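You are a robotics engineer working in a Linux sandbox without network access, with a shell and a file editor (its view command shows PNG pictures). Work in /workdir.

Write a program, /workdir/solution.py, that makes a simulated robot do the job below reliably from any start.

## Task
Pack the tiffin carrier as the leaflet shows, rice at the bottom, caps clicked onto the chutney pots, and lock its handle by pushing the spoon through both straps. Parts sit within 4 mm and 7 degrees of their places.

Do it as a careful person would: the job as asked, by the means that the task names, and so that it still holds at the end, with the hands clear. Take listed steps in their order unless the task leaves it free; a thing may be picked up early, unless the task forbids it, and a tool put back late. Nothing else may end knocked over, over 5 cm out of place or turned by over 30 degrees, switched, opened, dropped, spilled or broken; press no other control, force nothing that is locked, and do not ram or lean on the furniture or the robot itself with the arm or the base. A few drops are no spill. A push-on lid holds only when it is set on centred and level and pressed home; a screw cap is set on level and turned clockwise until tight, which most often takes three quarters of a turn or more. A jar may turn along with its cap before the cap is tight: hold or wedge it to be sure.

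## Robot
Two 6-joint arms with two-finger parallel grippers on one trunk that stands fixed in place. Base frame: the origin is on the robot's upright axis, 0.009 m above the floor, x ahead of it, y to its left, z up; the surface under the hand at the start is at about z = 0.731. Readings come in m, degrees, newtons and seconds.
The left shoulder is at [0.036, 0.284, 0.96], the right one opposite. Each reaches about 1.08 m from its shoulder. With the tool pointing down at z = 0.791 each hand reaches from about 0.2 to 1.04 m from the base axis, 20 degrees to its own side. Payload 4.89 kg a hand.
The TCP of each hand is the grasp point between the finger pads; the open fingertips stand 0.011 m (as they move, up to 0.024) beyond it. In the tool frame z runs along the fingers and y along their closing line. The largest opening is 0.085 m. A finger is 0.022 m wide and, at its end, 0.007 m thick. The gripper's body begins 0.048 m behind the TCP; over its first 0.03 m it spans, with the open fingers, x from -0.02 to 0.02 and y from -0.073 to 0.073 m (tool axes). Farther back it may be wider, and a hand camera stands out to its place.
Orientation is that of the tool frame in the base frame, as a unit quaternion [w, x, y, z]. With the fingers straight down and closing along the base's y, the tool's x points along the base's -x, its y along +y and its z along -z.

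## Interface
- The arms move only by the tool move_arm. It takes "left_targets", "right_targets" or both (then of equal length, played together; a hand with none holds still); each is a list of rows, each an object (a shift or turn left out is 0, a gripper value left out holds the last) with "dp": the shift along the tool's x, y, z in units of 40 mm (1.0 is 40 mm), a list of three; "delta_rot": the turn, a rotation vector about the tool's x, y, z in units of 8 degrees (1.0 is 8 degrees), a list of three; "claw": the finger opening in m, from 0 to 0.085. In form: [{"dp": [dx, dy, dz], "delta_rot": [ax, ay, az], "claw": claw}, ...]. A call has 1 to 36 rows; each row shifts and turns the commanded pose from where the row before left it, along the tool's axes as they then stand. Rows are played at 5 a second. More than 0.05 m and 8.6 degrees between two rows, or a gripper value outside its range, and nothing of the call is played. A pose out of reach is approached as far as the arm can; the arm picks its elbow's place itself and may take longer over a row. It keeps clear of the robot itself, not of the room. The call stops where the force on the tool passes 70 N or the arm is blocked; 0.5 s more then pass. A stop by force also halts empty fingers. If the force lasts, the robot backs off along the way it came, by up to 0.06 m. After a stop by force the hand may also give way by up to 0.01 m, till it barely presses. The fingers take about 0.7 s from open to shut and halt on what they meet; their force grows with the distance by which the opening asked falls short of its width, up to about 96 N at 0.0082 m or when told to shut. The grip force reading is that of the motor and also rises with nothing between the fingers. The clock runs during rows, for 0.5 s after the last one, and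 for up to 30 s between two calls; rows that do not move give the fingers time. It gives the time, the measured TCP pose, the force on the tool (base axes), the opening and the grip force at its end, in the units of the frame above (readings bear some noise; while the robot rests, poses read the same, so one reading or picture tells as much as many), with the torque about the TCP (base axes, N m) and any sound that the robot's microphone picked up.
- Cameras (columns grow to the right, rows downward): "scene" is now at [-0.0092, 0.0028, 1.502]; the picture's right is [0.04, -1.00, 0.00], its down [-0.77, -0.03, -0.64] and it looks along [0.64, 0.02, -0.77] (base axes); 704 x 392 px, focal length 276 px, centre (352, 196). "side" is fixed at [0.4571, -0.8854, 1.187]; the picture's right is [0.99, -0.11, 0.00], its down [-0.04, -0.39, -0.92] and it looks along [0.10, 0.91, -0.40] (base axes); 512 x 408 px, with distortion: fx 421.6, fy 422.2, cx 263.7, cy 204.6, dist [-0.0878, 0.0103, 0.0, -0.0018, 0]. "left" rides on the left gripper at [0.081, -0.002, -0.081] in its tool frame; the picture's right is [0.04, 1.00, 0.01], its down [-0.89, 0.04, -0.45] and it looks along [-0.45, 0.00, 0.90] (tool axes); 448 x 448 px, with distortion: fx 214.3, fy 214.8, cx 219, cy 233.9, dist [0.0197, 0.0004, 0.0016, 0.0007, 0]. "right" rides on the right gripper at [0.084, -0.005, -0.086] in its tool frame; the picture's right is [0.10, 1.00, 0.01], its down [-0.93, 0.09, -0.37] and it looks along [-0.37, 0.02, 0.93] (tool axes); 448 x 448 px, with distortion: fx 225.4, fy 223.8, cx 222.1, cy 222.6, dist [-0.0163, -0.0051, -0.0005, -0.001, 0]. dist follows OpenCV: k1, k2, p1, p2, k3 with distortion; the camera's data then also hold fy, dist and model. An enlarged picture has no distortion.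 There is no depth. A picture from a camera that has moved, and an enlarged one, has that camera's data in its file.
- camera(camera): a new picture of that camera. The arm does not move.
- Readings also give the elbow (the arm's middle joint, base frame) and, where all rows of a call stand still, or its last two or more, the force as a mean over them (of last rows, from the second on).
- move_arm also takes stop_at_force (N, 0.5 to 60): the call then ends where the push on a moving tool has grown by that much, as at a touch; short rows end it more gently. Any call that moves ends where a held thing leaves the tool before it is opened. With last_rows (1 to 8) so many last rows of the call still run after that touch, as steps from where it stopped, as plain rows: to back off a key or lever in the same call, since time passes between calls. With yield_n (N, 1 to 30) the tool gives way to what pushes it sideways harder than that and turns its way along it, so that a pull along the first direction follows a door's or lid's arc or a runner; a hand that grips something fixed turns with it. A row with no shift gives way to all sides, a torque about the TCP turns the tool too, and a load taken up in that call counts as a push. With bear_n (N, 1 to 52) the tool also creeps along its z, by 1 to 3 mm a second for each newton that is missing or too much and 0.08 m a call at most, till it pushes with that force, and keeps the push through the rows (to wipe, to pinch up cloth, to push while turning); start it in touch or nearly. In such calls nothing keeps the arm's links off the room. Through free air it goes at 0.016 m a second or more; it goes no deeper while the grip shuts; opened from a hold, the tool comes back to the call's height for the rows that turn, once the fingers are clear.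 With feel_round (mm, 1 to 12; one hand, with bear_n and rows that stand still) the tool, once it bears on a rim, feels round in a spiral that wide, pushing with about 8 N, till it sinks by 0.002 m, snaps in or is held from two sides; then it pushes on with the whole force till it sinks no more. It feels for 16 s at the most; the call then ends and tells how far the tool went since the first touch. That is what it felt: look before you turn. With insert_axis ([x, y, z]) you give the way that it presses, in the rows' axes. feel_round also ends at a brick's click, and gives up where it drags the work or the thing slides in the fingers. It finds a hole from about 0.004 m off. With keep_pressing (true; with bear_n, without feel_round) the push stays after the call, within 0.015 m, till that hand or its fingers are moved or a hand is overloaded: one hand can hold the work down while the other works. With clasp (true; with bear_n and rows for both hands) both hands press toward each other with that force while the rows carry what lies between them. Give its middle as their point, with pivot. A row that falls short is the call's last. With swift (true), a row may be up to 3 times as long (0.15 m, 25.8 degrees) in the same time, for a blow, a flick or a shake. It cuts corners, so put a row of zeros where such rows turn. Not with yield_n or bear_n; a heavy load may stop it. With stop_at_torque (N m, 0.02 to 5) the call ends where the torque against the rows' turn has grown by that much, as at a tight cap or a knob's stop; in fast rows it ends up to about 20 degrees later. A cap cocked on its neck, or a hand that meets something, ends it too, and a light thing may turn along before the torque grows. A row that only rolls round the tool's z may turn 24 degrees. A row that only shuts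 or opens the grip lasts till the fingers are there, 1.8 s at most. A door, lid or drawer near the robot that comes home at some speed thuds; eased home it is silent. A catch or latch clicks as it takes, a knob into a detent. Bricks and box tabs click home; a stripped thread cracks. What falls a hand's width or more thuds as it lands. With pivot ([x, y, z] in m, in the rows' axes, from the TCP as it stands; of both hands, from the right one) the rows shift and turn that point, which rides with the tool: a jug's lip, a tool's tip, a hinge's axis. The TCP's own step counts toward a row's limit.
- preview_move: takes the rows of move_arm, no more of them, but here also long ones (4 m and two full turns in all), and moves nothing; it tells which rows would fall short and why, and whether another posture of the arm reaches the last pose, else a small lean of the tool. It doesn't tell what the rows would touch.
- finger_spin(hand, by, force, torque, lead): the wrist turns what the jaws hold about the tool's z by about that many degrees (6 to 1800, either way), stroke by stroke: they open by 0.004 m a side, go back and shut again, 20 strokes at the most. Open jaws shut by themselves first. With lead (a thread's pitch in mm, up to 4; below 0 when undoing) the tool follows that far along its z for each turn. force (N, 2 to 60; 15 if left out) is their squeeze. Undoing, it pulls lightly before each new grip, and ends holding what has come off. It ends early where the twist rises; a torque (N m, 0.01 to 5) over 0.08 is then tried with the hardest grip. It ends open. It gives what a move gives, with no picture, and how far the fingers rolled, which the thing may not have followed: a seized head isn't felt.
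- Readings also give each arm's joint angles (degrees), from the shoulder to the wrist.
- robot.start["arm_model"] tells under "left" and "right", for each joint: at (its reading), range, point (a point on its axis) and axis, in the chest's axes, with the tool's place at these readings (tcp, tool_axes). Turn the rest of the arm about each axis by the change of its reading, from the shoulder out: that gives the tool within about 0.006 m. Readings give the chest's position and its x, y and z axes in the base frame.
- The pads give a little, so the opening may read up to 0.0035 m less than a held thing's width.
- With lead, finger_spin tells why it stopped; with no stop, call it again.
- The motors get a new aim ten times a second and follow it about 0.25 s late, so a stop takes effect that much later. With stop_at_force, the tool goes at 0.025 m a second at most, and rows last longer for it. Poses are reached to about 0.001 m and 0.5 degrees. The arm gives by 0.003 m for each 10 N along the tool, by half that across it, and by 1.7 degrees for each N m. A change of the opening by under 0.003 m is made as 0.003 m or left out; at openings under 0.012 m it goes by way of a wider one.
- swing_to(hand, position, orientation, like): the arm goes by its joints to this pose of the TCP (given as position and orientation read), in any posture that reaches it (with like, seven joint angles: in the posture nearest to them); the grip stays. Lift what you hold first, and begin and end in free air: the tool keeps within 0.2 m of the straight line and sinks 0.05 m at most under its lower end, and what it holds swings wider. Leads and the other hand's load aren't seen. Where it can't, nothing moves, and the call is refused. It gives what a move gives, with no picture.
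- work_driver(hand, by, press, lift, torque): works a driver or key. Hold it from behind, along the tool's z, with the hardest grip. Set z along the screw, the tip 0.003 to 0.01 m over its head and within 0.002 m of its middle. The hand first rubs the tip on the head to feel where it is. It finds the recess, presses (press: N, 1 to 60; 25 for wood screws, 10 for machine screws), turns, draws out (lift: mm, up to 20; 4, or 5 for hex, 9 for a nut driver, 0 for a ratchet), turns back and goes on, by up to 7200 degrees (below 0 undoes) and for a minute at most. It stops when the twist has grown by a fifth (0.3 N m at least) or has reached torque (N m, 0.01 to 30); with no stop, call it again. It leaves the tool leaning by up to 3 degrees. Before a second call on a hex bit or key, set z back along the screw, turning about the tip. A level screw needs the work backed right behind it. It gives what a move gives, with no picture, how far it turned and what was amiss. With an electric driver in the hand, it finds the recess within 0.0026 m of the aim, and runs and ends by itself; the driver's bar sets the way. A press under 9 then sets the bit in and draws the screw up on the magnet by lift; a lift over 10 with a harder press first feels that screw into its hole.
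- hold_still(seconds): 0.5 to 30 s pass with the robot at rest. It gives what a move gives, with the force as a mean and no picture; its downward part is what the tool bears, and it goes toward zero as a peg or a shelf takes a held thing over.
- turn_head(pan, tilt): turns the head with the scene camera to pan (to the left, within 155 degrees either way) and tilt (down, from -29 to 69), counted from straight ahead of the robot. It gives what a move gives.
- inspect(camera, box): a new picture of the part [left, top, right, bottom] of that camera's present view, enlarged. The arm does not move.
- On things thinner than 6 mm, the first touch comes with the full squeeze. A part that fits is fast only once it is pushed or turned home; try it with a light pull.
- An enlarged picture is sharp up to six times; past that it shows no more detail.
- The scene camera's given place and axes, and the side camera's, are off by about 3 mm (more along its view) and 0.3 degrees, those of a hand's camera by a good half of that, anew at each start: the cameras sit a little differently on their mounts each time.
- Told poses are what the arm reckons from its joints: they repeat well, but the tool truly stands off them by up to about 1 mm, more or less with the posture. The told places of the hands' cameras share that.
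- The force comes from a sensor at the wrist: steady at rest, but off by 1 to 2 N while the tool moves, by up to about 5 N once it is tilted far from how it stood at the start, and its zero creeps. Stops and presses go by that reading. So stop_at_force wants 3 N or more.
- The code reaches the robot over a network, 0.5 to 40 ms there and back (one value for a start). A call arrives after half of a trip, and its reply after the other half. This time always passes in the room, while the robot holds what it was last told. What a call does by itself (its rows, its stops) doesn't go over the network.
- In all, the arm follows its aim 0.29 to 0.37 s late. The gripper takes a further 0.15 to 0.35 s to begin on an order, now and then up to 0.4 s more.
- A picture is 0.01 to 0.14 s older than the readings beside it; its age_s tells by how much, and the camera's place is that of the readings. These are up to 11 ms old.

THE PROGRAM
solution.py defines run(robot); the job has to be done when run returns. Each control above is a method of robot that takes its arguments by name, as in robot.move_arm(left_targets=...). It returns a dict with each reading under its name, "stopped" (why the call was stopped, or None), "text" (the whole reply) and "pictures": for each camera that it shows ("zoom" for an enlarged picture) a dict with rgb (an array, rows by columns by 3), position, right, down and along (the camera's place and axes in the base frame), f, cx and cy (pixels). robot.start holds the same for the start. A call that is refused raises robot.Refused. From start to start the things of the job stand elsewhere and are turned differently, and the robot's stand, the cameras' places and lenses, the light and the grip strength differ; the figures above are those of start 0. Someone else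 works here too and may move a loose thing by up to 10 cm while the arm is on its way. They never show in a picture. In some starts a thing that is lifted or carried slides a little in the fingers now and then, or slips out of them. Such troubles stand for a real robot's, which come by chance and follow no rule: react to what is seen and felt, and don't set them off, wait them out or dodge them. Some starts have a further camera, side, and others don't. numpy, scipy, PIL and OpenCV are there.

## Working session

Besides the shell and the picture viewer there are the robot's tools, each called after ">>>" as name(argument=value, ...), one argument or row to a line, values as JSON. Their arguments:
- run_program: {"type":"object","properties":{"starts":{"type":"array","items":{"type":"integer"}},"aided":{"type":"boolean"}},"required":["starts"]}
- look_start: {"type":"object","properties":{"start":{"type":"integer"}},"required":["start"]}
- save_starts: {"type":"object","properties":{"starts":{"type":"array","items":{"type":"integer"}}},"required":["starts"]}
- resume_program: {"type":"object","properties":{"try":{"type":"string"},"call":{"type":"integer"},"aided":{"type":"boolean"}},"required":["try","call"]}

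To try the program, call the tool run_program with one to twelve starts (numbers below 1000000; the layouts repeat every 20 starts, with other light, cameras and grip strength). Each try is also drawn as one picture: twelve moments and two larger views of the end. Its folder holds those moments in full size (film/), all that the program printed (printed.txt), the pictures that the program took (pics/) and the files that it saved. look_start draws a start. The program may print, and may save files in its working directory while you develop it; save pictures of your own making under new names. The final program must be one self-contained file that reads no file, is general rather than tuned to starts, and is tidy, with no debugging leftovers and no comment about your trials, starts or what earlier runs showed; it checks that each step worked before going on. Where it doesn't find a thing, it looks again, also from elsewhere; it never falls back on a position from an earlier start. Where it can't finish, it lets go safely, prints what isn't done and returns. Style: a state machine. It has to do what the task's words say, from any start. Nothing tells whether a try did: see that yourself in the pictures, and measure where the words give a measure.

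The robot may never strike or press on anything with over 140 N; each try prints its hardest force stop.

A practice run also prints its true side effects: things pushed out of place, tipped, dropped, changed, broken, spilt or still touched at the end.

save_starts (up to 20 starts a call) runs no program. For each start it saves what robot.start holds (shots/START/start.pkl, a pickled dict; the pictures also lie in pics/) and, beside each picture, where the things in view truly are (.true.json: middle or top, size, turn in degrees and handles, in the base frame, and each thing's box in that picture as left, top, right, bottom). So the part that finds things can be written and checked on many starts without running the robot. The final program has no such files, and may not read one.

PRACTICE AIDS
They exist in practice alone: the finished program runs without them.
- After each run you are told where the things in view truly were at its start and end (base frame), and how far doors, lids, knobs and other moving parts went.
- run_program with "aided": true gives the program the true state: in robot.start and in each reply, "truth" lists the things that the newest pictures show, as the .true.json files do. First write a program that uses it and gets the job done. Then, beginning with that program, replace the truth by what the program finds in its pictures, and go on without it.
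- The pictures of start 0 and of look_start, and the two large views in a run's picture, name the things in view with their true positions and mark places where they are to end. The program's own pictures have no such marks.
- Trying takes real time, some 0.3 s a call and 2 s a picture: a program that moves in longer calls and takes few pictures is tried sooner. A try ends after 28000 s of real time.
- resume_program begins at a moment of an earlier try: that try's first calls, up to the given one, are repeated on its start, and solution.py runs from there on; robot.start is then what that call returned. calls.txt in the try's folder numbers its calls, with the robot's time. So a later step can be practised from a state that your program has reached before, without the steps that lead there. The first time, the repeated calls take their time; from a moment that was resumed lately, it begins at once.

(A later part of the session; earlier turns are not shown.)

>>> run_program(
  starts=[250,251,252,253,254,255,256,257,258,259,241,245],
  aided=true,
)

```text
start 250: the program ran to its end; ended at 1307 s after 653 calls; force stops 0; side effects: none; picture: runs/072_start250/film.png
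truly, at the start (base frame, m): lemon rice tin middle [0.557, -0.229, 0.776], turned -36.0 degrees; quartered tiffin tin middle [0.747, 0.193, 0.776], turned -54.0 degrees; green lined tiffin tin middle [0.559, 0.211, 0.776], turned -14.0 degrees; small idli middle [0.496, 0.411, 0.752], turned -43.0 degrees; small idli middle [0.584, 0.352, 0.763], turned -118.0 degrees; small idli middle [0.7, -0.318, 0.763], turned -58.0 degrees; small idli middle [0.725, 0.414, 0.752], turned -102.0 degrees; chutney pot middle [0.532, -0.327, 0.766], turned 87.0 degrees; laddu middle [0.663, 0.137, 0.769], turned 59.0 degrees; chutney pot middle [0.698, 0.325, 0.766], turned 178.0 degrees; laddu middle [0.482, -0.032, 0.757], turned 69.0 degrees; tiffin lid middle [0.723, -0.193, 0.761], turned 28.0 degrees; tiffin carrier handle middle [0.61, -0.008, 0.781], turned -101.0 degrees; long locking spoon middle [0.544, -0.002, 0.766], turned -95.0 degrees; blue pot cap middle [0.637, -0.344, 0.758], turned -49.0 degrees; blue pot cap middle [0.797, -0.374, 0.758], turned -49.0 degrees
truly, at the end (base frame, m): lemon rice tin middle [0.73, 0.005, 0.78], turned -87.0 degrees; quartered tiffin tin middle [0.73, 0.006, 0.824], turned -87.0 degrees; green lined tiffin tin middle [0.73, 0.005, 0.869], turned -88.0 degrees; small idli middle [0.754, 0.034, 0.816], turned -88.0 degrees; small idli middle [0.755, -0.018, 0.816], turned -40.0 degrees; small idli middle [0.701, 0.031, 0.816], turned -129.0 degrees; small idli middle [0.703, -0.023, 0.816], turned -140.0 degrees; chutney pot middle [0.698, 0.003, 0.863], turned 46.0 degrees; laddu middle [0.728, 0.044, 0.865], turned 75.0 degrees; chutney pot middle [0.762, 0.006, 0.863], turned -119.0 degrees; laddu middle [0.732, -0.036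, 0.865], turned 162.0 degrees; tiffin lid middle [0.731, 0.004, 0.898], turned 60.0 degrees; tiffin carrier handle middle [0.729, 0.004, 0.936], turned -88.0 degrees; long locking spoon middle [0.73, -0.015, 0.913], turned -88.0 degrees; blue pot cap middle [0.698, 0.003, 0.876], turned -17.0 degrees; blue pot cap middle [0.762, 0.006, 0.876], turned -62.0 degrees
pot 1: it has moved
The tiffin carrier is packed and locked.
real 1454 s, cpu 78 s, calls 654

start 251: the program ran to its end; ended at 1358 s after 679 calls; force stops 0; side effects: none; picture: runs/072_start251/film.png
truly, at the start (base frame, m): lemon rice tin middle [0.619, -0.161, 0.779], turned 62.0 degrees; quartered tiffin tin middle [0.577, 0.194, 0.779], turned -65.0 degrees; green lined tiffin tin middle [0.739, 0.205, 0.779], turned -87.0 degrees; small idli middle [0.592, -0.334, 0.766], turned -52.0 degrees; small idli middle [0.796, 0.443, 0.755], turned -73.0 degrees; small idli middle [0.694, 0.431, 0.755], turned -113.0 degrees; small idli middle [0.618, 0.371, 0.766], turned 149.0 degrees; chutney pot middle [0.51, 0.345, 0.769], turned 40.0 degrees; laddu middle [0.677, 0.106, 0.771], turned -110.0 degrees; chutney pot middle [0.727, -0.297, 0.769], turned -11.0 degrees; laddu middle [0.475, 0.047, 0.758], turned 110.0 degrees; tiffin lid middle [0.778, -0.187, 0.764], turned -101.0 degrees; tiffin carrier handle middle [0.617, 0.037, 0.783], turned -60.0 degrees; long locking spoon middle [0.566, 0.013, 0.768], turned -72.0 degrees; blue pot cap middle [0.659, -0.329, 0.761], turned -85.0 degrees; blue pot cap middle [0.929, -0.228, 0.749], turned -84.0 degrees
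truly, at the end (base frame, m): lemon rice tin middle [0.75, 0.029, 0.783], turned 95.0 degrees; quartered tiffin tin middle [0.751, 0.029, 0.826], turned -85.0 degrees; green lined tiffin tin middle [0.751, 0.03, 0.87], turned -85.0 degrees; small idli middle [0.774, 0.059, 0.818], turned -15.0 degrees; small idli middle [0.726, 0.001, 0.818], turned 67.0 degrees; small idli middle [0.723, 0.054, 0.818], turned -64.0 degrees; small idli middle [0.777, 0.006, 0.818], turned -147.0 degrees; chutney pot middle [0.72, 0.027, 0.864], turned 90.0 degrees; laddu middle [0.747, 0.069, 0.867], turned 32.0 degrees; chutney pot middle [0.783, 0.034, 0.864], turned 53.0 degrees; laddu middle [0.754, -0.01, 0.867], turned -156.0 degrees; tiffin lid middle [0.751, 0.031, 0.899], turned -111.0 degrees; tiffin carrier handle middle [0.75, 0.03, 0.936], turned -85.0 degrees; long locking spoon middle [0.751, 0.012, 0.914], turned -85.0 degrees; blue pot cap middle [0.72, 0.027, 0.877], turned -133.0 degrees; blue pot cap middle [0.783, 0.034, 0.877], turned -94.0 degrees
cap 2: it has moved
laddu 2: it was set aside for a better grip
The tiffin carrier is packed and locked.
real 1517 s, cpu 82 s, calls 680

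start 252: the program ran to its end; ended at 1877 s after 1036 calls; force stops 0; side effects: tf spoon on the floor; picture: runs/072_start252/film.png
truly, at the start (base frame, m): lemon rice tin middle [0.503, -0.169, 0.78], turned -46.0 degrees; quartered tiffin tin middle [0.661, 0.253, 0.78], turned -80.0 degrees; green lined tiffin tin middle [0.467, 0.246, 0.78], turned -10.0 degrees; small idli middle [0.601, 0.445, 0.758], turned -96.0 degrees; small idli middle [0.57, 0.378, 0.767], turned 21.0 degrees; small idli middle [0.382, 0.394, 0.762], turned 55.0 degrees; small idli middle [0.671, 0.415, 0.767], turned -115.0 degrees; chutney pot middle [0.456, -0.313, 0.77], turned -92.0 degrees; laddu middle [0.562, 0.161, 0.772], turned 59.0 degrees; chutney pot middle [0.665, -0.322, 0.77], turned -110.0 degrees; laddu middle [0.561, -0.087, 0.772], turned -175.0 degrees; tiffin lid middle [0.664, -0.184, 0.765], turned 86.0 degrees; tiffin carrier handle middle [0.528, 0.025, 0.784], turned 105.0 degrees; long locking spoon middle [0.448, 0.027, 0.769], turned -94.0 degrees; blue pot cap middle [0.539, -0.294, 0.762], turned -7.0 degrees; blue pot cap middle [0.823, -0.208, 0.75], turned 148.0 degrees
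truly, at the end (base frame, m): lemon rice tin middle [0.643, 0.037, 0.784], turned -87.0 degrees; quartered tiffin tin middle [0.644, 0.037, 0.829], turned -87.0 degrees; green lined tiffin tin middle [0.644, 0.038, 0.873], turned -86.0 degrees; small idli middle [0.618, 0.008, 0.82], turned -144.0 degrees; small idli middle [0.674, 0.013, 0.82], turned -108.0 degrees; small idli middle [0.616, 0.06, 0.82], turned 38.0 degrees; small idli middle [0.669, 0.068, 0.82], turned -21.0 degrees; chutney pot middle [0.679, 0.039, 0.867], turned -132.0 degrees; laddu middle [0.64, 0.077, 0.87], turned 62.0 degrees; chutney pot middle [0.612, 0.035, 0.867], turned -47.0 degrees; laddu middle [0.647, -0.003, 0.87], turned -22.0 degrees; tiffin lid middle [0.644, 0.037, 0.903], turned 105.0 degrees; tiffin carrier handle middle [0.644, 0.037, 0.941], turned -87.0 degrees; long locking spoon middle [0.268, -0.107, 0.032], turned 22.0 degrees; blue pot cap middle [0.612, 0.035, 0.881], turned -12.0 degrees; blue pot cap middle [0.679, 0.039, 0.881], turned -133.0 degrees
idli 4: it was set aside for a better grip
cap 2: it slipped
spoon: it slipped
spoon: it isn't where it was last seen
spoon: it is nowhere to be seen
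spoon: it is nowhere to be seen
spoon: it is nowhere to be seen
spoon: it is nowhere to be seen
spoon: it is nowhere to be seen
spoon: it is nowhere to be seen
spoon: it is nowhere to be seen
spoon: it is nowhere to be seen
spoon: it is nowhere to be seen
spoon: it is nowhere to be seen
Not done: spoon
real 2102 s, cpu 174 s, calls 1037

start 253: the program ran to its end; ended at 1420 s after 752 calls; force stops 0; side effects: none; picture: runs/072_start253/film.png
truly, at the start (base frame, m): lemon rice tin middle [0.476, -0.242, 0.772], turned 23.0 degrees; quartered tiffin tin middle [0.689, 0.145, 0.772], turned -45.0 degrees; green lined tiffin tin middle [0.527, 0.121, 0.772], turned 6.0 degrees; small idli middle [0.462, 0.323, 0.754], turned -169.0 degrees; small idli middle [0.427, -0.357, 0.759], turned -58.0 degrees; small idli middle [0.712, 0.276, 0.759], turned 158.0 degrees; small idli middle [0.622, -0.401, 0.759], turned -95.0 degrees; chutney pot middle [0.563, 0.279, 0.762], turned 102.0 degrees; laddu middle [0.588, 0.014, 0.764], turned 168.0 degrees; chutney pot middle [0.647, 0.263, 0.762], turned -19.0 degrees; laddu middle [0.394, -0.073, 0.753], turned -47.0 degrees; tiffin lid middle [0.626, -0.282, 0.757], turned 0.0 degrees; tiffin carrier handle middle [0.522, -0.067, 0.776], turned 84.0 degrees; long locking spoon middle [0.447, -0.061, 0.761], turned -98.0 degrees; blue pot cap middle [0.49, -0.413, 0.754], turned 99.0 degrees; blue pot cap middle [0.774, -0.376, 0.743], turned 122.0 degrees
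truly, at the end (base frame, m): lemon rice tin middle [0.633, -0.076, 0.775], turned 85.0 degrees; quartered tiffin tin middle [0.633, -0.077, 0.818], turned -96.0 degrees; green lined tiffin tin middle [0.633, -0.076, 0.86], turned -96.0 degrees; small idli middle [0.605, -0.102, 0.809], turned 157.0 degrees; small idli middle [0.654, -0.103, 0.809], turned -117.0 degrees; small idli middle [0.609, -0.048, 0.809], turned -117.0 degrees; small idli middle [0.662, -0.053, 0.809], turned -162.0 degrees; chutney pot middle [0.602, -0.073, 0.855], turned 112.0 degrees; laddu middle [0.636, -0.038, 0.857], turned -49.0 degrees; chutney pot middle [0.663, -0.079, 0.855], turned 95.0 degrees; laddu middle [0.63, -0.114, 0.857], turned 37.0 degrees; tiffin lid middle [0.633, -0.076, 0.888], turned 24.0 degrees; tiffin carrier handle middle [0.632, -0.077, 0.925], turned 84.0 degrees; long locking spoon middle [0.629, -0.096, 0.903], turned -96.0 degrees; blue pot cap middle [0.602, -0.073, 0.867], turned -87.0 degrees; blue pot cap middle [0.663, -0.079, 0.867], turned 87.0 degrees
idli 4: the fingers didn't get hold of it
pot 2: it slipped
spoon: it slipped
The tiffin carrier is packed and locked.
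real 1541 s, cpu 87 s, calls 753

start 254: the program ran to its end; ended at 1262 s after 659 calls; force stops 0; side effects: none; picture: runs/072_start254/film.png
truly, at the start (base frame, m): lemon rice tin middle [0.76, 0.164, 0.776], turned -164.0 degrees; quartered tiffin tin middle [0.532, -0.257, 0.776], turned 9.0 degrees; green lined tiffin tin middle [0.558, 0.177, 0.776], turned -41.0 degrees; small idli middle [0.515, 0.279, 0.762], turned -79.0 degrees; small idli middle [0.642, -0.407, 0.762], turned -31.0 degrees; small idli middle [0.459, -0.363, 0.762], turned 65.0 degrees; small idli middle [0.633, 0.377, 0.757], turned 123.0 degrees; chutney pot middle [0.82, 0.265, 0.765], turned -111.0 degrees; laddu middle [0.667, 0.048, 0.768], turned 74.0 degrees; chutney pot middle [0.652, 0.275, 0.765], turned 46.0 degrees; laddu middle [0.634, -0.155, 0.768], turned 29.0 degrees; tiffin lid middle [0.704, -0.265, 0.76], turned 54.0 degrees; tiffin carrier handle middle [0.582, -0.046, 0.78], turned 95.0 degrees; long locking spoon middle [0.522, -0.022, 0.765], turned -84.0 degrees; blue pot cap middle [0.56, -0.383, 0.757], turned 58.0 degrees; blue pot cap middle [0.833, -0.334, 0.745], turned -119.0 degrees
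truly, at the end (base frame, m): lemon rice tin middle [0.711, -0.042, 0.78], turned -96.0 degrees; quartered tiffin tin middle [0.712, -0.042, 0.825], turned 84.0 degrees; green lined tiffin tin middle [0.712, -0.04, 0.871], turned -95.0 degrees; small idli middle [0.687, -0.01, 0.816], turned -44.0 degrees; small idli middle [0.743, -0.017, 0.816], turned -158.0 degrees; small idli middle [0.734, -0.072, 0.816], turned -133.0 degrees; small idli middle [0.682, -0.064, 0.816], turned -142.0 degrees; chutney pot middle [0.679, -0.039, 0.865], turned 140.0 degrees; laddu middle [0.709, -0.083, 0.867], turned 40.0 degrees; chutney pot middle [0.745, -0.044, 0.865], turned -79.0 degrees; laddu middle [0.716, 0.0, 0.867], turned 9.0 degrees; tiffin lid middle [0.712, -0.041, 0.901], turned 49.0 degrees; tiffin carrier handle middle [0.712, -0.042, 0.94], turned -96.0 degrees; long locking spoon middle [0.71, -0.06, 0.916], turned -96.0 degrees; blue pot cap middle [0.679, -0.039, 0.878], turned 114.0 degrees; blue pot cap middle [0.745, -0.044, 0.878], turned -95.0 degrees
The tiffin carrier is packed and locked.
real 1414 s, cpu 74 s, calls 660

start 255: the program ran to its end; ended at 1225 s after 641 calls; force stops 0; side effects: none; picture: runs/072_start255/film.png
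truly, at the start (base frame, m): lemon rice tin middle [0.712, 0.121, 0.776], turned 134.0 degrees; quartered tiffin tin middle [0.535, 0.107, 0.776], turned -93.0 degrees; green lined tiffin tin middle [0.494, -0.28, 0.776], turned 88.0 degrees; small idli middle [0.661, 0.313, 0.755], turned 1.0 degrees; small idli middle [0.719, 0.232, 0.763], turned 10.0 degrees; small idli middle [0.754, 0.278, 0.763], turned 105.0 degrees; small idli middle [0.826, 0.256, 0.759], turned -135.0 degrees; chutney pot middle [0.446, -0.417, 0.765], turned -25.0 degrees; laddu middle [0.633, 0.04, 0.768], turned 147.0 degrees; chutney pot middle [0.597, -0.431, 0.765], turned 122.0 degrees; laddu middle [0.596, -0.21, 0.768], turned 15.0 degrees; tiffin lid middle [0.692, -0.305, 0.761], turned 71.0 degrees; tiffin carrier handle middle [0.536, -0.087, 0.78], turned 84.0 degrees; long locking spoon middle [0.494, -0.079, 0.765], turned -96.0 degrees; blue pot cap middle [0.533, -0.447, 0.757], turned 152.0 degrees; blue pot cap middle [0.727, -0.418, 0.757], turned 161.0 degrees
truly, at the end (base frame, m): lemon rice tin middle [0.683, -0.094, 0.779], turned 83.0 degrees; quartered tiffin tin middle [0.684, -0.095, 0.824], turned -96.0 degrees; green lined tiffin tin middle [0.684, -0.096, 0.868], turned 83.0 degrees; small idli middle [0.661, -0.066, 0.815], turned 16.0 degrees; small idli middle [0.706, -0.122, 0.815], turned 96.0 degrees; small idli middle [0.714, -0.07, 0.815], turned 130.0 degrees; small idli middle [0.654, -0.119, 0.815], turned 88.0 degrees; chutney pot middle [0.716, -0.099, 0.863], turned 42.0 degrees; laddu middle [0.679, -0.135, 0.865], turned 140.0 degrees; chutney pot middle [0.652, -0.091, 0.863], turned -155.0 degrees; laddu middle [0.689, -0.056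, 0.865], turned -7.0 degrees; tiffin lid middle [0.685, -0.095, 0.898], turned 64.0 degrees; tiffin carrier handle middle [0.684, -0.096, 0.936], turned 84.0 degrees; long locking spoon middle [0.681, -0.113, 0.913], turned -97.0 degrees; blue pot cap middle [0.652, -0.091, 0.876], turned 175.0 degrees; blue pot cap middle [0.716, -0.099, 0.876], turned -176.0 degrees
The tiffin carrier is packed and locked.
real 1412 s, cpu 79 s, calls 642

start 256: the program ran to its end; ended at 1249 s after 639 calls; force stops 0; side effects: none; picture: runs/072_start256/film.png
truly, at the start (base frame, m): lemon rice tin middle [0.598, 0.154, 0.782], turned 96.0 degrees; quartered tiffin tin middle [0.454, 0.175, 0.782], turned -102.0 degrees; green lined tiffin tin middle [0.407, -0.196, 0.782], turned -152.0 degrees; small idli middle [0.367, 0.389, 0.759], turned 85.0 degrees; small idli middle [0.545, -0.321, 0.77], turned -139.0 degrees; small idli middle [0.499, 0.387, 0.759], turned 19.0 degrees; small idli middle [0.709, 0.339, 0.759], turned 32.0 degrees; chutney pot middle [0.365, -0.348, 0.772], turned 152.0 degrees; laddu middle [0.498, 0.083, 0.775], turned -101.0 degrees; chutney pot middle [0.565, 0.296, 0.772], turned -98.0 degrees; laddu middle [0.51, -0.104, 0.775], turned -49.0 degrees; tiffin lid middle [0.557, -0.219, 0.768], turned -2.0 degrees; tiffin carrier handle middle [0.441, -0.017, 0.786], turned 87.0 degrees; long locking spoon middle [0.386, -0.01, 0.772], turned -83.0 degrees; blue pot cap middle [0.44, -0.32, 0.765], turned 109.0 degrees; blue pot cap middle [0.696, -0.451, 0.753], turned 55.0 degrees
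truly, at the end (base frame, m): lemon rice tin middle [0.573, -0.019, 0.786], turned 87.0 degrees; quartered tiffin tin middle [0.574, -0.018, 0.829], turned -93.0 degrees; green lined tiffin tin middle [0.574, -0.019, 0.871], turned -93.0 degrees; small idli middle [0.596, -0.043, 0.82], turned 112.0 degrees; small idli middle [0.548, 0.008, 0.82], turned -67.0 degrees; small idli middle [0.6, 0.007, 0.82], turned -13.0 degrees; small idli middle [0.546, -0.043, 0.82], turned 58.0 degrees; chutney pot middle [0.605, -0.02, 0.866], turned 104.0 degrees; laddu middle [0.575, 0.02, 0.868], turned 60.0 degrees; chutney pot middle [0.543, -0.018, 0.866], turned -42.0 degrees; laddu middle [0.571, -0.058, 0.868], turned 160.0 degrees; tiffin lid middle [0.573, -0.019, 0.9], turned 10.0 degrees; tiffin carrier handle middle [0.573, -0.019, 0.936], turned 87.0 degrees; long locking spoon middle [0.572, -0.037, 0.914], turned -93.0 degrees; blue pot cap middle [0.543, -0.018, 0.878], turned 91.0 degrees; blue pot cap middle [0.605, -0.02, 0.878], turned 67.0 degrees
The tiffin carrier is packed and locked.
real 1385 s, cpu 82 s, calls 640

start 257: the program ran to its end; ended at 1339 s after 679 calls; force stops 0; side effects: none; picture: runs/072_start257/film.png
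truly, at the start (base frame, m): lemon rice tin middle [0.562, -0.203, 0.78], turned -103.0 degrees; quartered tiffin tin middle [0.551, 0.199, 0.78], turned 7.0 degrees; green lined tiffin tin middle [0.736, 0.215, 0.78], turned 95.0 degrees; small idli middle [0.492, 0.316, 0.767], turned -94.0 degrees; small idli middle [0.594, 0.379, 0.767], turned -137.0 degrees; small idli middle [0.679, 0.32, 0.767], turned -89.0 degrees; small idli middle [0.516, -0.333, 0.767], turned 24.0 degrees; chutney pot middle [0.779, 0.32, 0.77], turned -81.0 degrees; laddu middle [0.558, 0.338, 0.773], turned -107.0 degrees; chutney pot middle [0.699, -0.327, 0.77], turned 146.0 degrees; laddu middle [0.448, -0.054, 0.759], turned -84.0 degrees; tiffin lid middle [0.727, -0.227, 0.765], turned 155.0 degrees; tiffin carrier handle middle [0.596, 0.025, 0.785], turned -99.0 degrees; long locking spoon middle [0.531, -0.009, 0.77], turned -79.0 degrees; blue pot cap middle [0.614, -0.316, 0.762], turned 39.0 degrees; blue pot cap middle [0.874, -0.318, 0.75], turned -103.0 degrees
truly, at the end (base frame, m): lemon rice tin middle [0.725, -0.002, 0.784], turned -89.0 degrees; quartered tiffin tin middle [0.725, -0.002, 0.83], turned 90.0 degrees; green lined tiffin tin middle [0.724, -0.002, 0.875], turned 90.0 degrees; small idli middle [0.698, 0.028, 0.821], turned -3.0 degrees; small idli middle [0.697, -0.029, 0.821], turned -138.0 degrees; small idli middle [0.754, 0.026, 0.821], turned -180.0 degrees; small idli middle [0.753, -0.03, 0.821], turned 6.0 degrees; chutney pot middle [0.69, -0.002, 0.869], turned 174.0 degrees; laddu middle [0.725, 0.04, 0.872], turned -92.0 degrees; chutney pot middle [0.756, -0.001, 0.869], turned 86.0 degrees; laddu middle [0.725, -0.043, 0.872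], turned 36.0 degrees; tiffin lid middle [0.724, -0.001, 0.905], turned 170.0 degrees; tiffin carrier handle middle [0.724, -0.001, 0.944], turned -90.0 degrees; long locking spoon middle [0.725, -0.018, 0.921], turned -90.0 degrees; blue pot cap middle [0.69, -0.002, 0.883], turned 99.0 degrees; blue pot cap middle [0.756, -0.001, 0.883], turned -133.0 degrees
laddu 2: it was set aside for a better grip
The tiffin carrier is packed and locked.
real 1480 s, cpu 78 s, calls 680

start 258: the program ran to its end; ended at 1230 s after 657 calls; force stops 0; side effects: none; picture: runs/072_start258/film.png
truly, at the start (base frame, m): lemon rice tin middle [0.596, 0.262, 0.768], turned -23.0 degrees; quartered tiffin tin middle [0.423, -0.158, 0.768], turned 80.0 degrees; green lined tiffin tin middle [0.418, 0.198, 0.768], turned -70.0 degrees; small idli middle [0.345, 0.428, 0.744], turned -22.0 degrees; small idli middle [0.443, 0.434, 0.744], turned -11.0 degrees; small idli middle [0.397, -0.306, 0.755], turned 29.0 degrees; small idli middle [0.643, 0.409, 0.75], turned -96.0 degrees; chutney pot middle [0.5, 0.385, 0.758], turned -115.0 degrees; laddu middle [0.333, 0.003, 0.749], turned 96.0 degrees; chutney pot middle [0.57, -0.254, 0.758], turned -21.0 degrees; laddu middle [0.567, 0.175, 0.76], turned -76.0 degrees; tiffin lid middle [0.599, -0.16, 0.754], turned -42.0 degrees; tiffin carrier handle middle [0.461, 0.015, 0.772], turned 104.0 degrees; long locking spoon middle [0.391, 0.032, 0.758], turned -72.0 degrees; blue pot cap middle [0.478, -0.296, 0.75], turned -172.0 degrees; blue pot cap middle [0.659, -0.295, 0.75], turned 56.0 degrees
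truly, at the end (base frame, m): lemon rice tin middle [0.569, 0.05, 0.772], turned -87.0 degrees; quartered tiffin tin middle [0.569, 0.052, 0.814], turned 93.0 degrees; green lined tiffin tin middle [0.569, 0.05, 0.857], turned -88.0 degrees; small idli middle [0.594, 0.079, 0.806], turned 115.0 degrees; small idli middle [0.543, 0.078, 0.806], turned 36.0 degrees; small idli middle [0.597, 0.027, 0.806], turned 151.0 degrees; small idli middle [0.545, 0.023, 0.806], turned -66.0 degrees; chutney pot middle [0.538, 0.048, 0.851], turned -68.0 degrees; laddu middle [0.571, 0.013, 0.853], turned -172.0 degrees; chutney pot middle [0.6, 0.05, 0.851], turned 41.0 degrees; laddu middle [0.567, 0.088, 0.853], turned 167.0 degrees; tiffin lid middle [0.57, 0.051, 0.885], turned -25.0 degrees; tiffin carrier handle middle [0.569, 0.051, 0.921], turned 93.0 degrees; long locking spoon middle [0.571, 0.034, 0.899], turned -87.0 degrees; blue pot cap middle [0.538, 0.048, 0.864], turned 172.0 degrees; blue pot cap middle [0.6, 0.05, 0.864], turned 73.0 degrees
idli 3: it doesn't sit right
The tiffin carrier is packed and locked.
real 1428 s, cpu 84 s, calls 658

start 259: the program ran to its end; ended at 1296 s after 664 calls; force stops 0; side effects: none; picture: runs/072_start259/film.png
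truly, at the start (base frame, m): lemon rice tin middle [0.506, -0.144, 0.783], turned 83.0 degrees; quartered tiffin tin middle [0.447, 0.266, 0.783], turned 52.0 degrees; green lined tiffin tin middle [0.615, 0.315, 0.783], turned 147.0 degrees; small idli middle [0.372, 0.368, 0.77], turned -151.0 degrees; small idli middle [0.45, -0.285, 0.77], turned 121.0 degrees; small idli middle [0.441, 0.488, 0.758], turned -140.0 degrees; small idli middle [0.667, 0.42, 0.77], turned -80.0 degrees; chutney pot middle [0.555, 0.405, 0.773], turned 78.0 degrees; laddu middle [0.538, 0.183, 0.776], turned -35.0 degrees; chutney pot middle [0.636, -0.263, 0.773], turned -4.0 degrees; laddu middle [0.565, -0.04, 0.776], turned 152.0 degrees; tiffin lid middle [0.669, -0.122, 0.768], turned 80.0 degrees; tiffin carrier handle middle [0.515, 0.054, 0.788], turned 102.0 degrees; long locking spoon middle [0.436, 0.057, 0.77], turned 119.0 degrees; blue pot cap middle [0.531, -0.286, 0.765], turned 161.0 degrees; blue pot cap middle [0.728, -0.215, 0.765], turned -21.0 degrees
truly, at the end (base frame, m): lemon rice tin middle [0.625, 0.085, 0.787], turned 96.0 degrees; quartered tiffin tin middle [0.625, 0.086, 0.832], turned 96.0 degrees; green lined tiffin tin middle [0.626, 0.084, 0.877], turned 97.0 degrees; small idli middle [0.655, 0.064, 0.823], turned -51.0 degrees; small idli middle [0.649, 0.115, 0.823], turned 23.0 degrees; small idli middle [0.595, 0.111, 0.823], turned -90.0 degrees; small idli middle [0.601, 0.055, 0.823], turned -122.0 degrees; chutney pot middle [0.593, 0.079, 0.871], turned -21.0 degrees; laddu middle [0.622, 0.126, 0.874], turned 151.0 degrees; chutney pot middle [0.66, 0.089, 0.871], turned 72.0 degrees; laddu middle [0.631, 0.044, 0.874],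 turned -51.0 degrees; tiffin lid middle [0.625, 0.085, 0.907], turned 102.0 degrees; tiffin carrier handle middle [0.626, 0.084, 0.945], turned 96.0 degrees; long locking spoon middle [0.628, 0.066, 0.922], turned -84.0 degrees; blue pot cap middle [0.66, 0.089, 0.885], turned 168.0 degrees; blue pot cap middle [0.593, 0.079, 0.885], turned 43.0 degrees
The tiffin carrier is packed and locked.
real 1463 s, cpu 83 s, calls 665

start 241: the program ran to its end; ended at 1262 s after 658 calls; force stops 0; side effects: none; picture: runs/072_start241/film.png
truly, at the start (base frame, m): lemon rice tin middle [0.649, 0.208, 0.783], turned -71.0 degrees; quartered tiffin tin middle [0.457, 0.22, 0.783], turned -168.0 degrees; green lined tiffin tin middle [0.485, -0.179, 0.783], turned 122.0 degrees; small idli middle [0.61, -0.339, 0.77], turned -23.0 degrees; small idli middle [0.512, 0.427, 0.758], turned -29.0 degrees; small idli middle [0.425, 0.415, 0.762], turned 83.0 degrees; small idli middle [0.656, 0.356, 0.77], turned -153.0 degrees; chutney pot middle [0.426, -0.288, 0.773], turned 44.0 degrees; laddu middle [0.459, 0.322, 0.775], turned 148.0 degrees; chutney pot middle [0.406, 0.328, 0.773], turned -51.0 degrees; laddu middle [0.55, -0.11, 0.775], turned 137.0 degrees; tiffin lid middle [0.648, -0.151, 0.768], turned -67.0 degrees; tiffin carrier handle middle [0.503, 0.027, 0.787], turned 101.0 degrees; long locking spoon middle [0.434, 0.004, 0.772], turned -87.0 degrees; blue pot cap middle [0.526, -0.343, 0.764], turned 69.0 degrees; blue pot cap middle [0.759, -0.3, 0.759], turned 166.0 degrees
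truly, at the end (base frame, m): lemon rice tin middle [0.626, 0.015, 0.787], turned -88.0 degrees; quartered tiffin tin middle [0.626, 0.015, 0.831], turned -88.0 degrees; green lined tiffin tin middle [0.626, 0.015, 0.876], turned 92.0 degrees; small idli middle [0.652, -0.009, 0.823], turned -74.0 degrees; small idli middle [0.653, 0.044, 0.823], turned -72.0 degrees; small idli middle [0.597, -0.012, 0.823], turned -104.0 degrees; small idli middle [0.598, 0.043, 0.823], turned -61.0 degrees; chutney pot middle [0.658, 0.014, 0.87], turned 120.0 degrees; laddu middle [0.624, 0.055, 0.873], turned 149.0 degrees; chutney pot middle [0.594, 0.014, 0.87], turned -18.0 degrees; tiffin lid middle [0.627, 0.015, 0.906], turned -50.0 degrees; tiffin carrier handle middle [0.626, 0.016, 0.944], turned 92.0 degrees; long locking spoon middle [0.626, -0.002, 0.921], turned -88.0 degrees; blue pot cap middle [0.658, 0.014, 0.884], turned 71.0 degrees; blue pot cap middle [0.594, 0.014, 0.884], turned 169.0 degrees
idli 4: it doesn't sit right
The tiffin carrier is packed and locked.
real 1399 s, cpu 78 s, calls 659

start 245: the program ran to its end; ended at 1324 s after 688 calls; force stops 0; side effects: none; picture: runs/072_start245/film.png
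truly, at the start (base frame, m): lemon rice tin middle [0.478, -0.23, 0.771], turned -167.0 degrees; quartered tiffin tin middle [0.69, 0.157, 0.771], turned -160.0 degrees; green lined tiffin tin middle [0.52, 0.187, 0.771], turned 151.0 degrees; small idli middle [0.46, 0.279, 0.758], turned -97.0 degrees; small idli middle [0.578, 0.395, 0.747], turned -84.0 degrees; small idli middle [0.65, 0.373, 0.747], turned 112.0 degrees; small idli middle [0.815, 0.286, 0.747], turned -107.0 degrees; chutney pot middle [0.434, -0.382, 0.761], turned 151.0 degrees; laddu middle [0.582, 0.079, 0.763], turned -25.0 degrees; chutney pot middle [0.593, -0.386, 0.761], turned 23.0 degrees; laddu middle [0.554, -0.15, 0.763], turned -151.0 degrees; tiffin lid middle [0.639, -0.236, 0.756], turned -1.0 degrees; tiffin carrier handle middle [0.509, -0.052, 0.775], turned 80.0 degrees; long locking spoon middle [0.464, -0.02, 0.761], turned -96.0 degrees; blue pot cap middle [0.5, -0.341, 0.753], turned -93.0 degrees; blue pot cap middle [0.766, -0.411, 0.741], turned -167.0 degrees
truly, at the end (base frame, m): lemon rice tin middle [0.655, -0.036, 0.775], turned -95.0 degrees; quartered tiffin tin middle [0.656, -0.036, 0.819], turned -95.0 degrees; green lined tiffin tin middle [0.655, -0.037, 0.863], turned 86.0 degrees; small idli middle [0.679, -0.063, 0.81], turned -79.0 degrees; small idli middle [0.685, -0.011, 0.81], turned -149.0 degrees; small idli middle [0.631, -0.007, 0.81], turned 151.0 degrees; small idli middle [0.626, -0.061, 0.81], turned -66.0 degrees; chutney pot middle [0.623, -0.035, 0.857], turned 117.0 degrees; laddu middle [0.651, -0.077, 0.86], turned -44.0 degrees; chutney pot middle [0.688, -0.04, 0.857], turned -41.0 degrees; laddu middle [0.658, 0.003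, 0.86], turned -66.0 degrees; tiffin lid middle [0.656, -0.037, 0.892], turned 25.0 degrees; tiffin carrier handle middle [0.655, -0.037, 0.929], turned 86.0 degrees; long locking spoon middle [0.653, -0.055, 0.907], turned -95.0 degrees; blue pot cap middle [0.623, -0.035, 0.87], turned -82.0 degrees; blue pot cap middle [0.688, -0.04, 0.87], turned 161.0 degrees
handle: it slipped
The tiffin carrier is packed and locked.
real 1498 s, cpu 81 s, calls 689
```

```bash
cd /workdir && ls && ls runs 2>/dev/null | tail -20; wc -l src/*.py
```

```text
dev
exp
pics
runs
shots
solution.py
src
start0
tmp
tools
064_start233
065_start113
066_start113
067_start104
068_start105
069_start231
070_start104
071_start105
072_start241
072_start245
072_start250
072_start251
072_start252
072_start253
072_start254
072_start255
072_start256
072_start257
072_start258
072_start259
   106 src/a_geometry.py
    50 src/b_gripper.py
    60 src/c_view.py
   305 src/d_parts.py
   340 src/e_sight.py
   137 src/f_bench.py
   278 src/g_arm.py
   323 src/h_plan.py
   670 src/i_job.py
  2269 total
```

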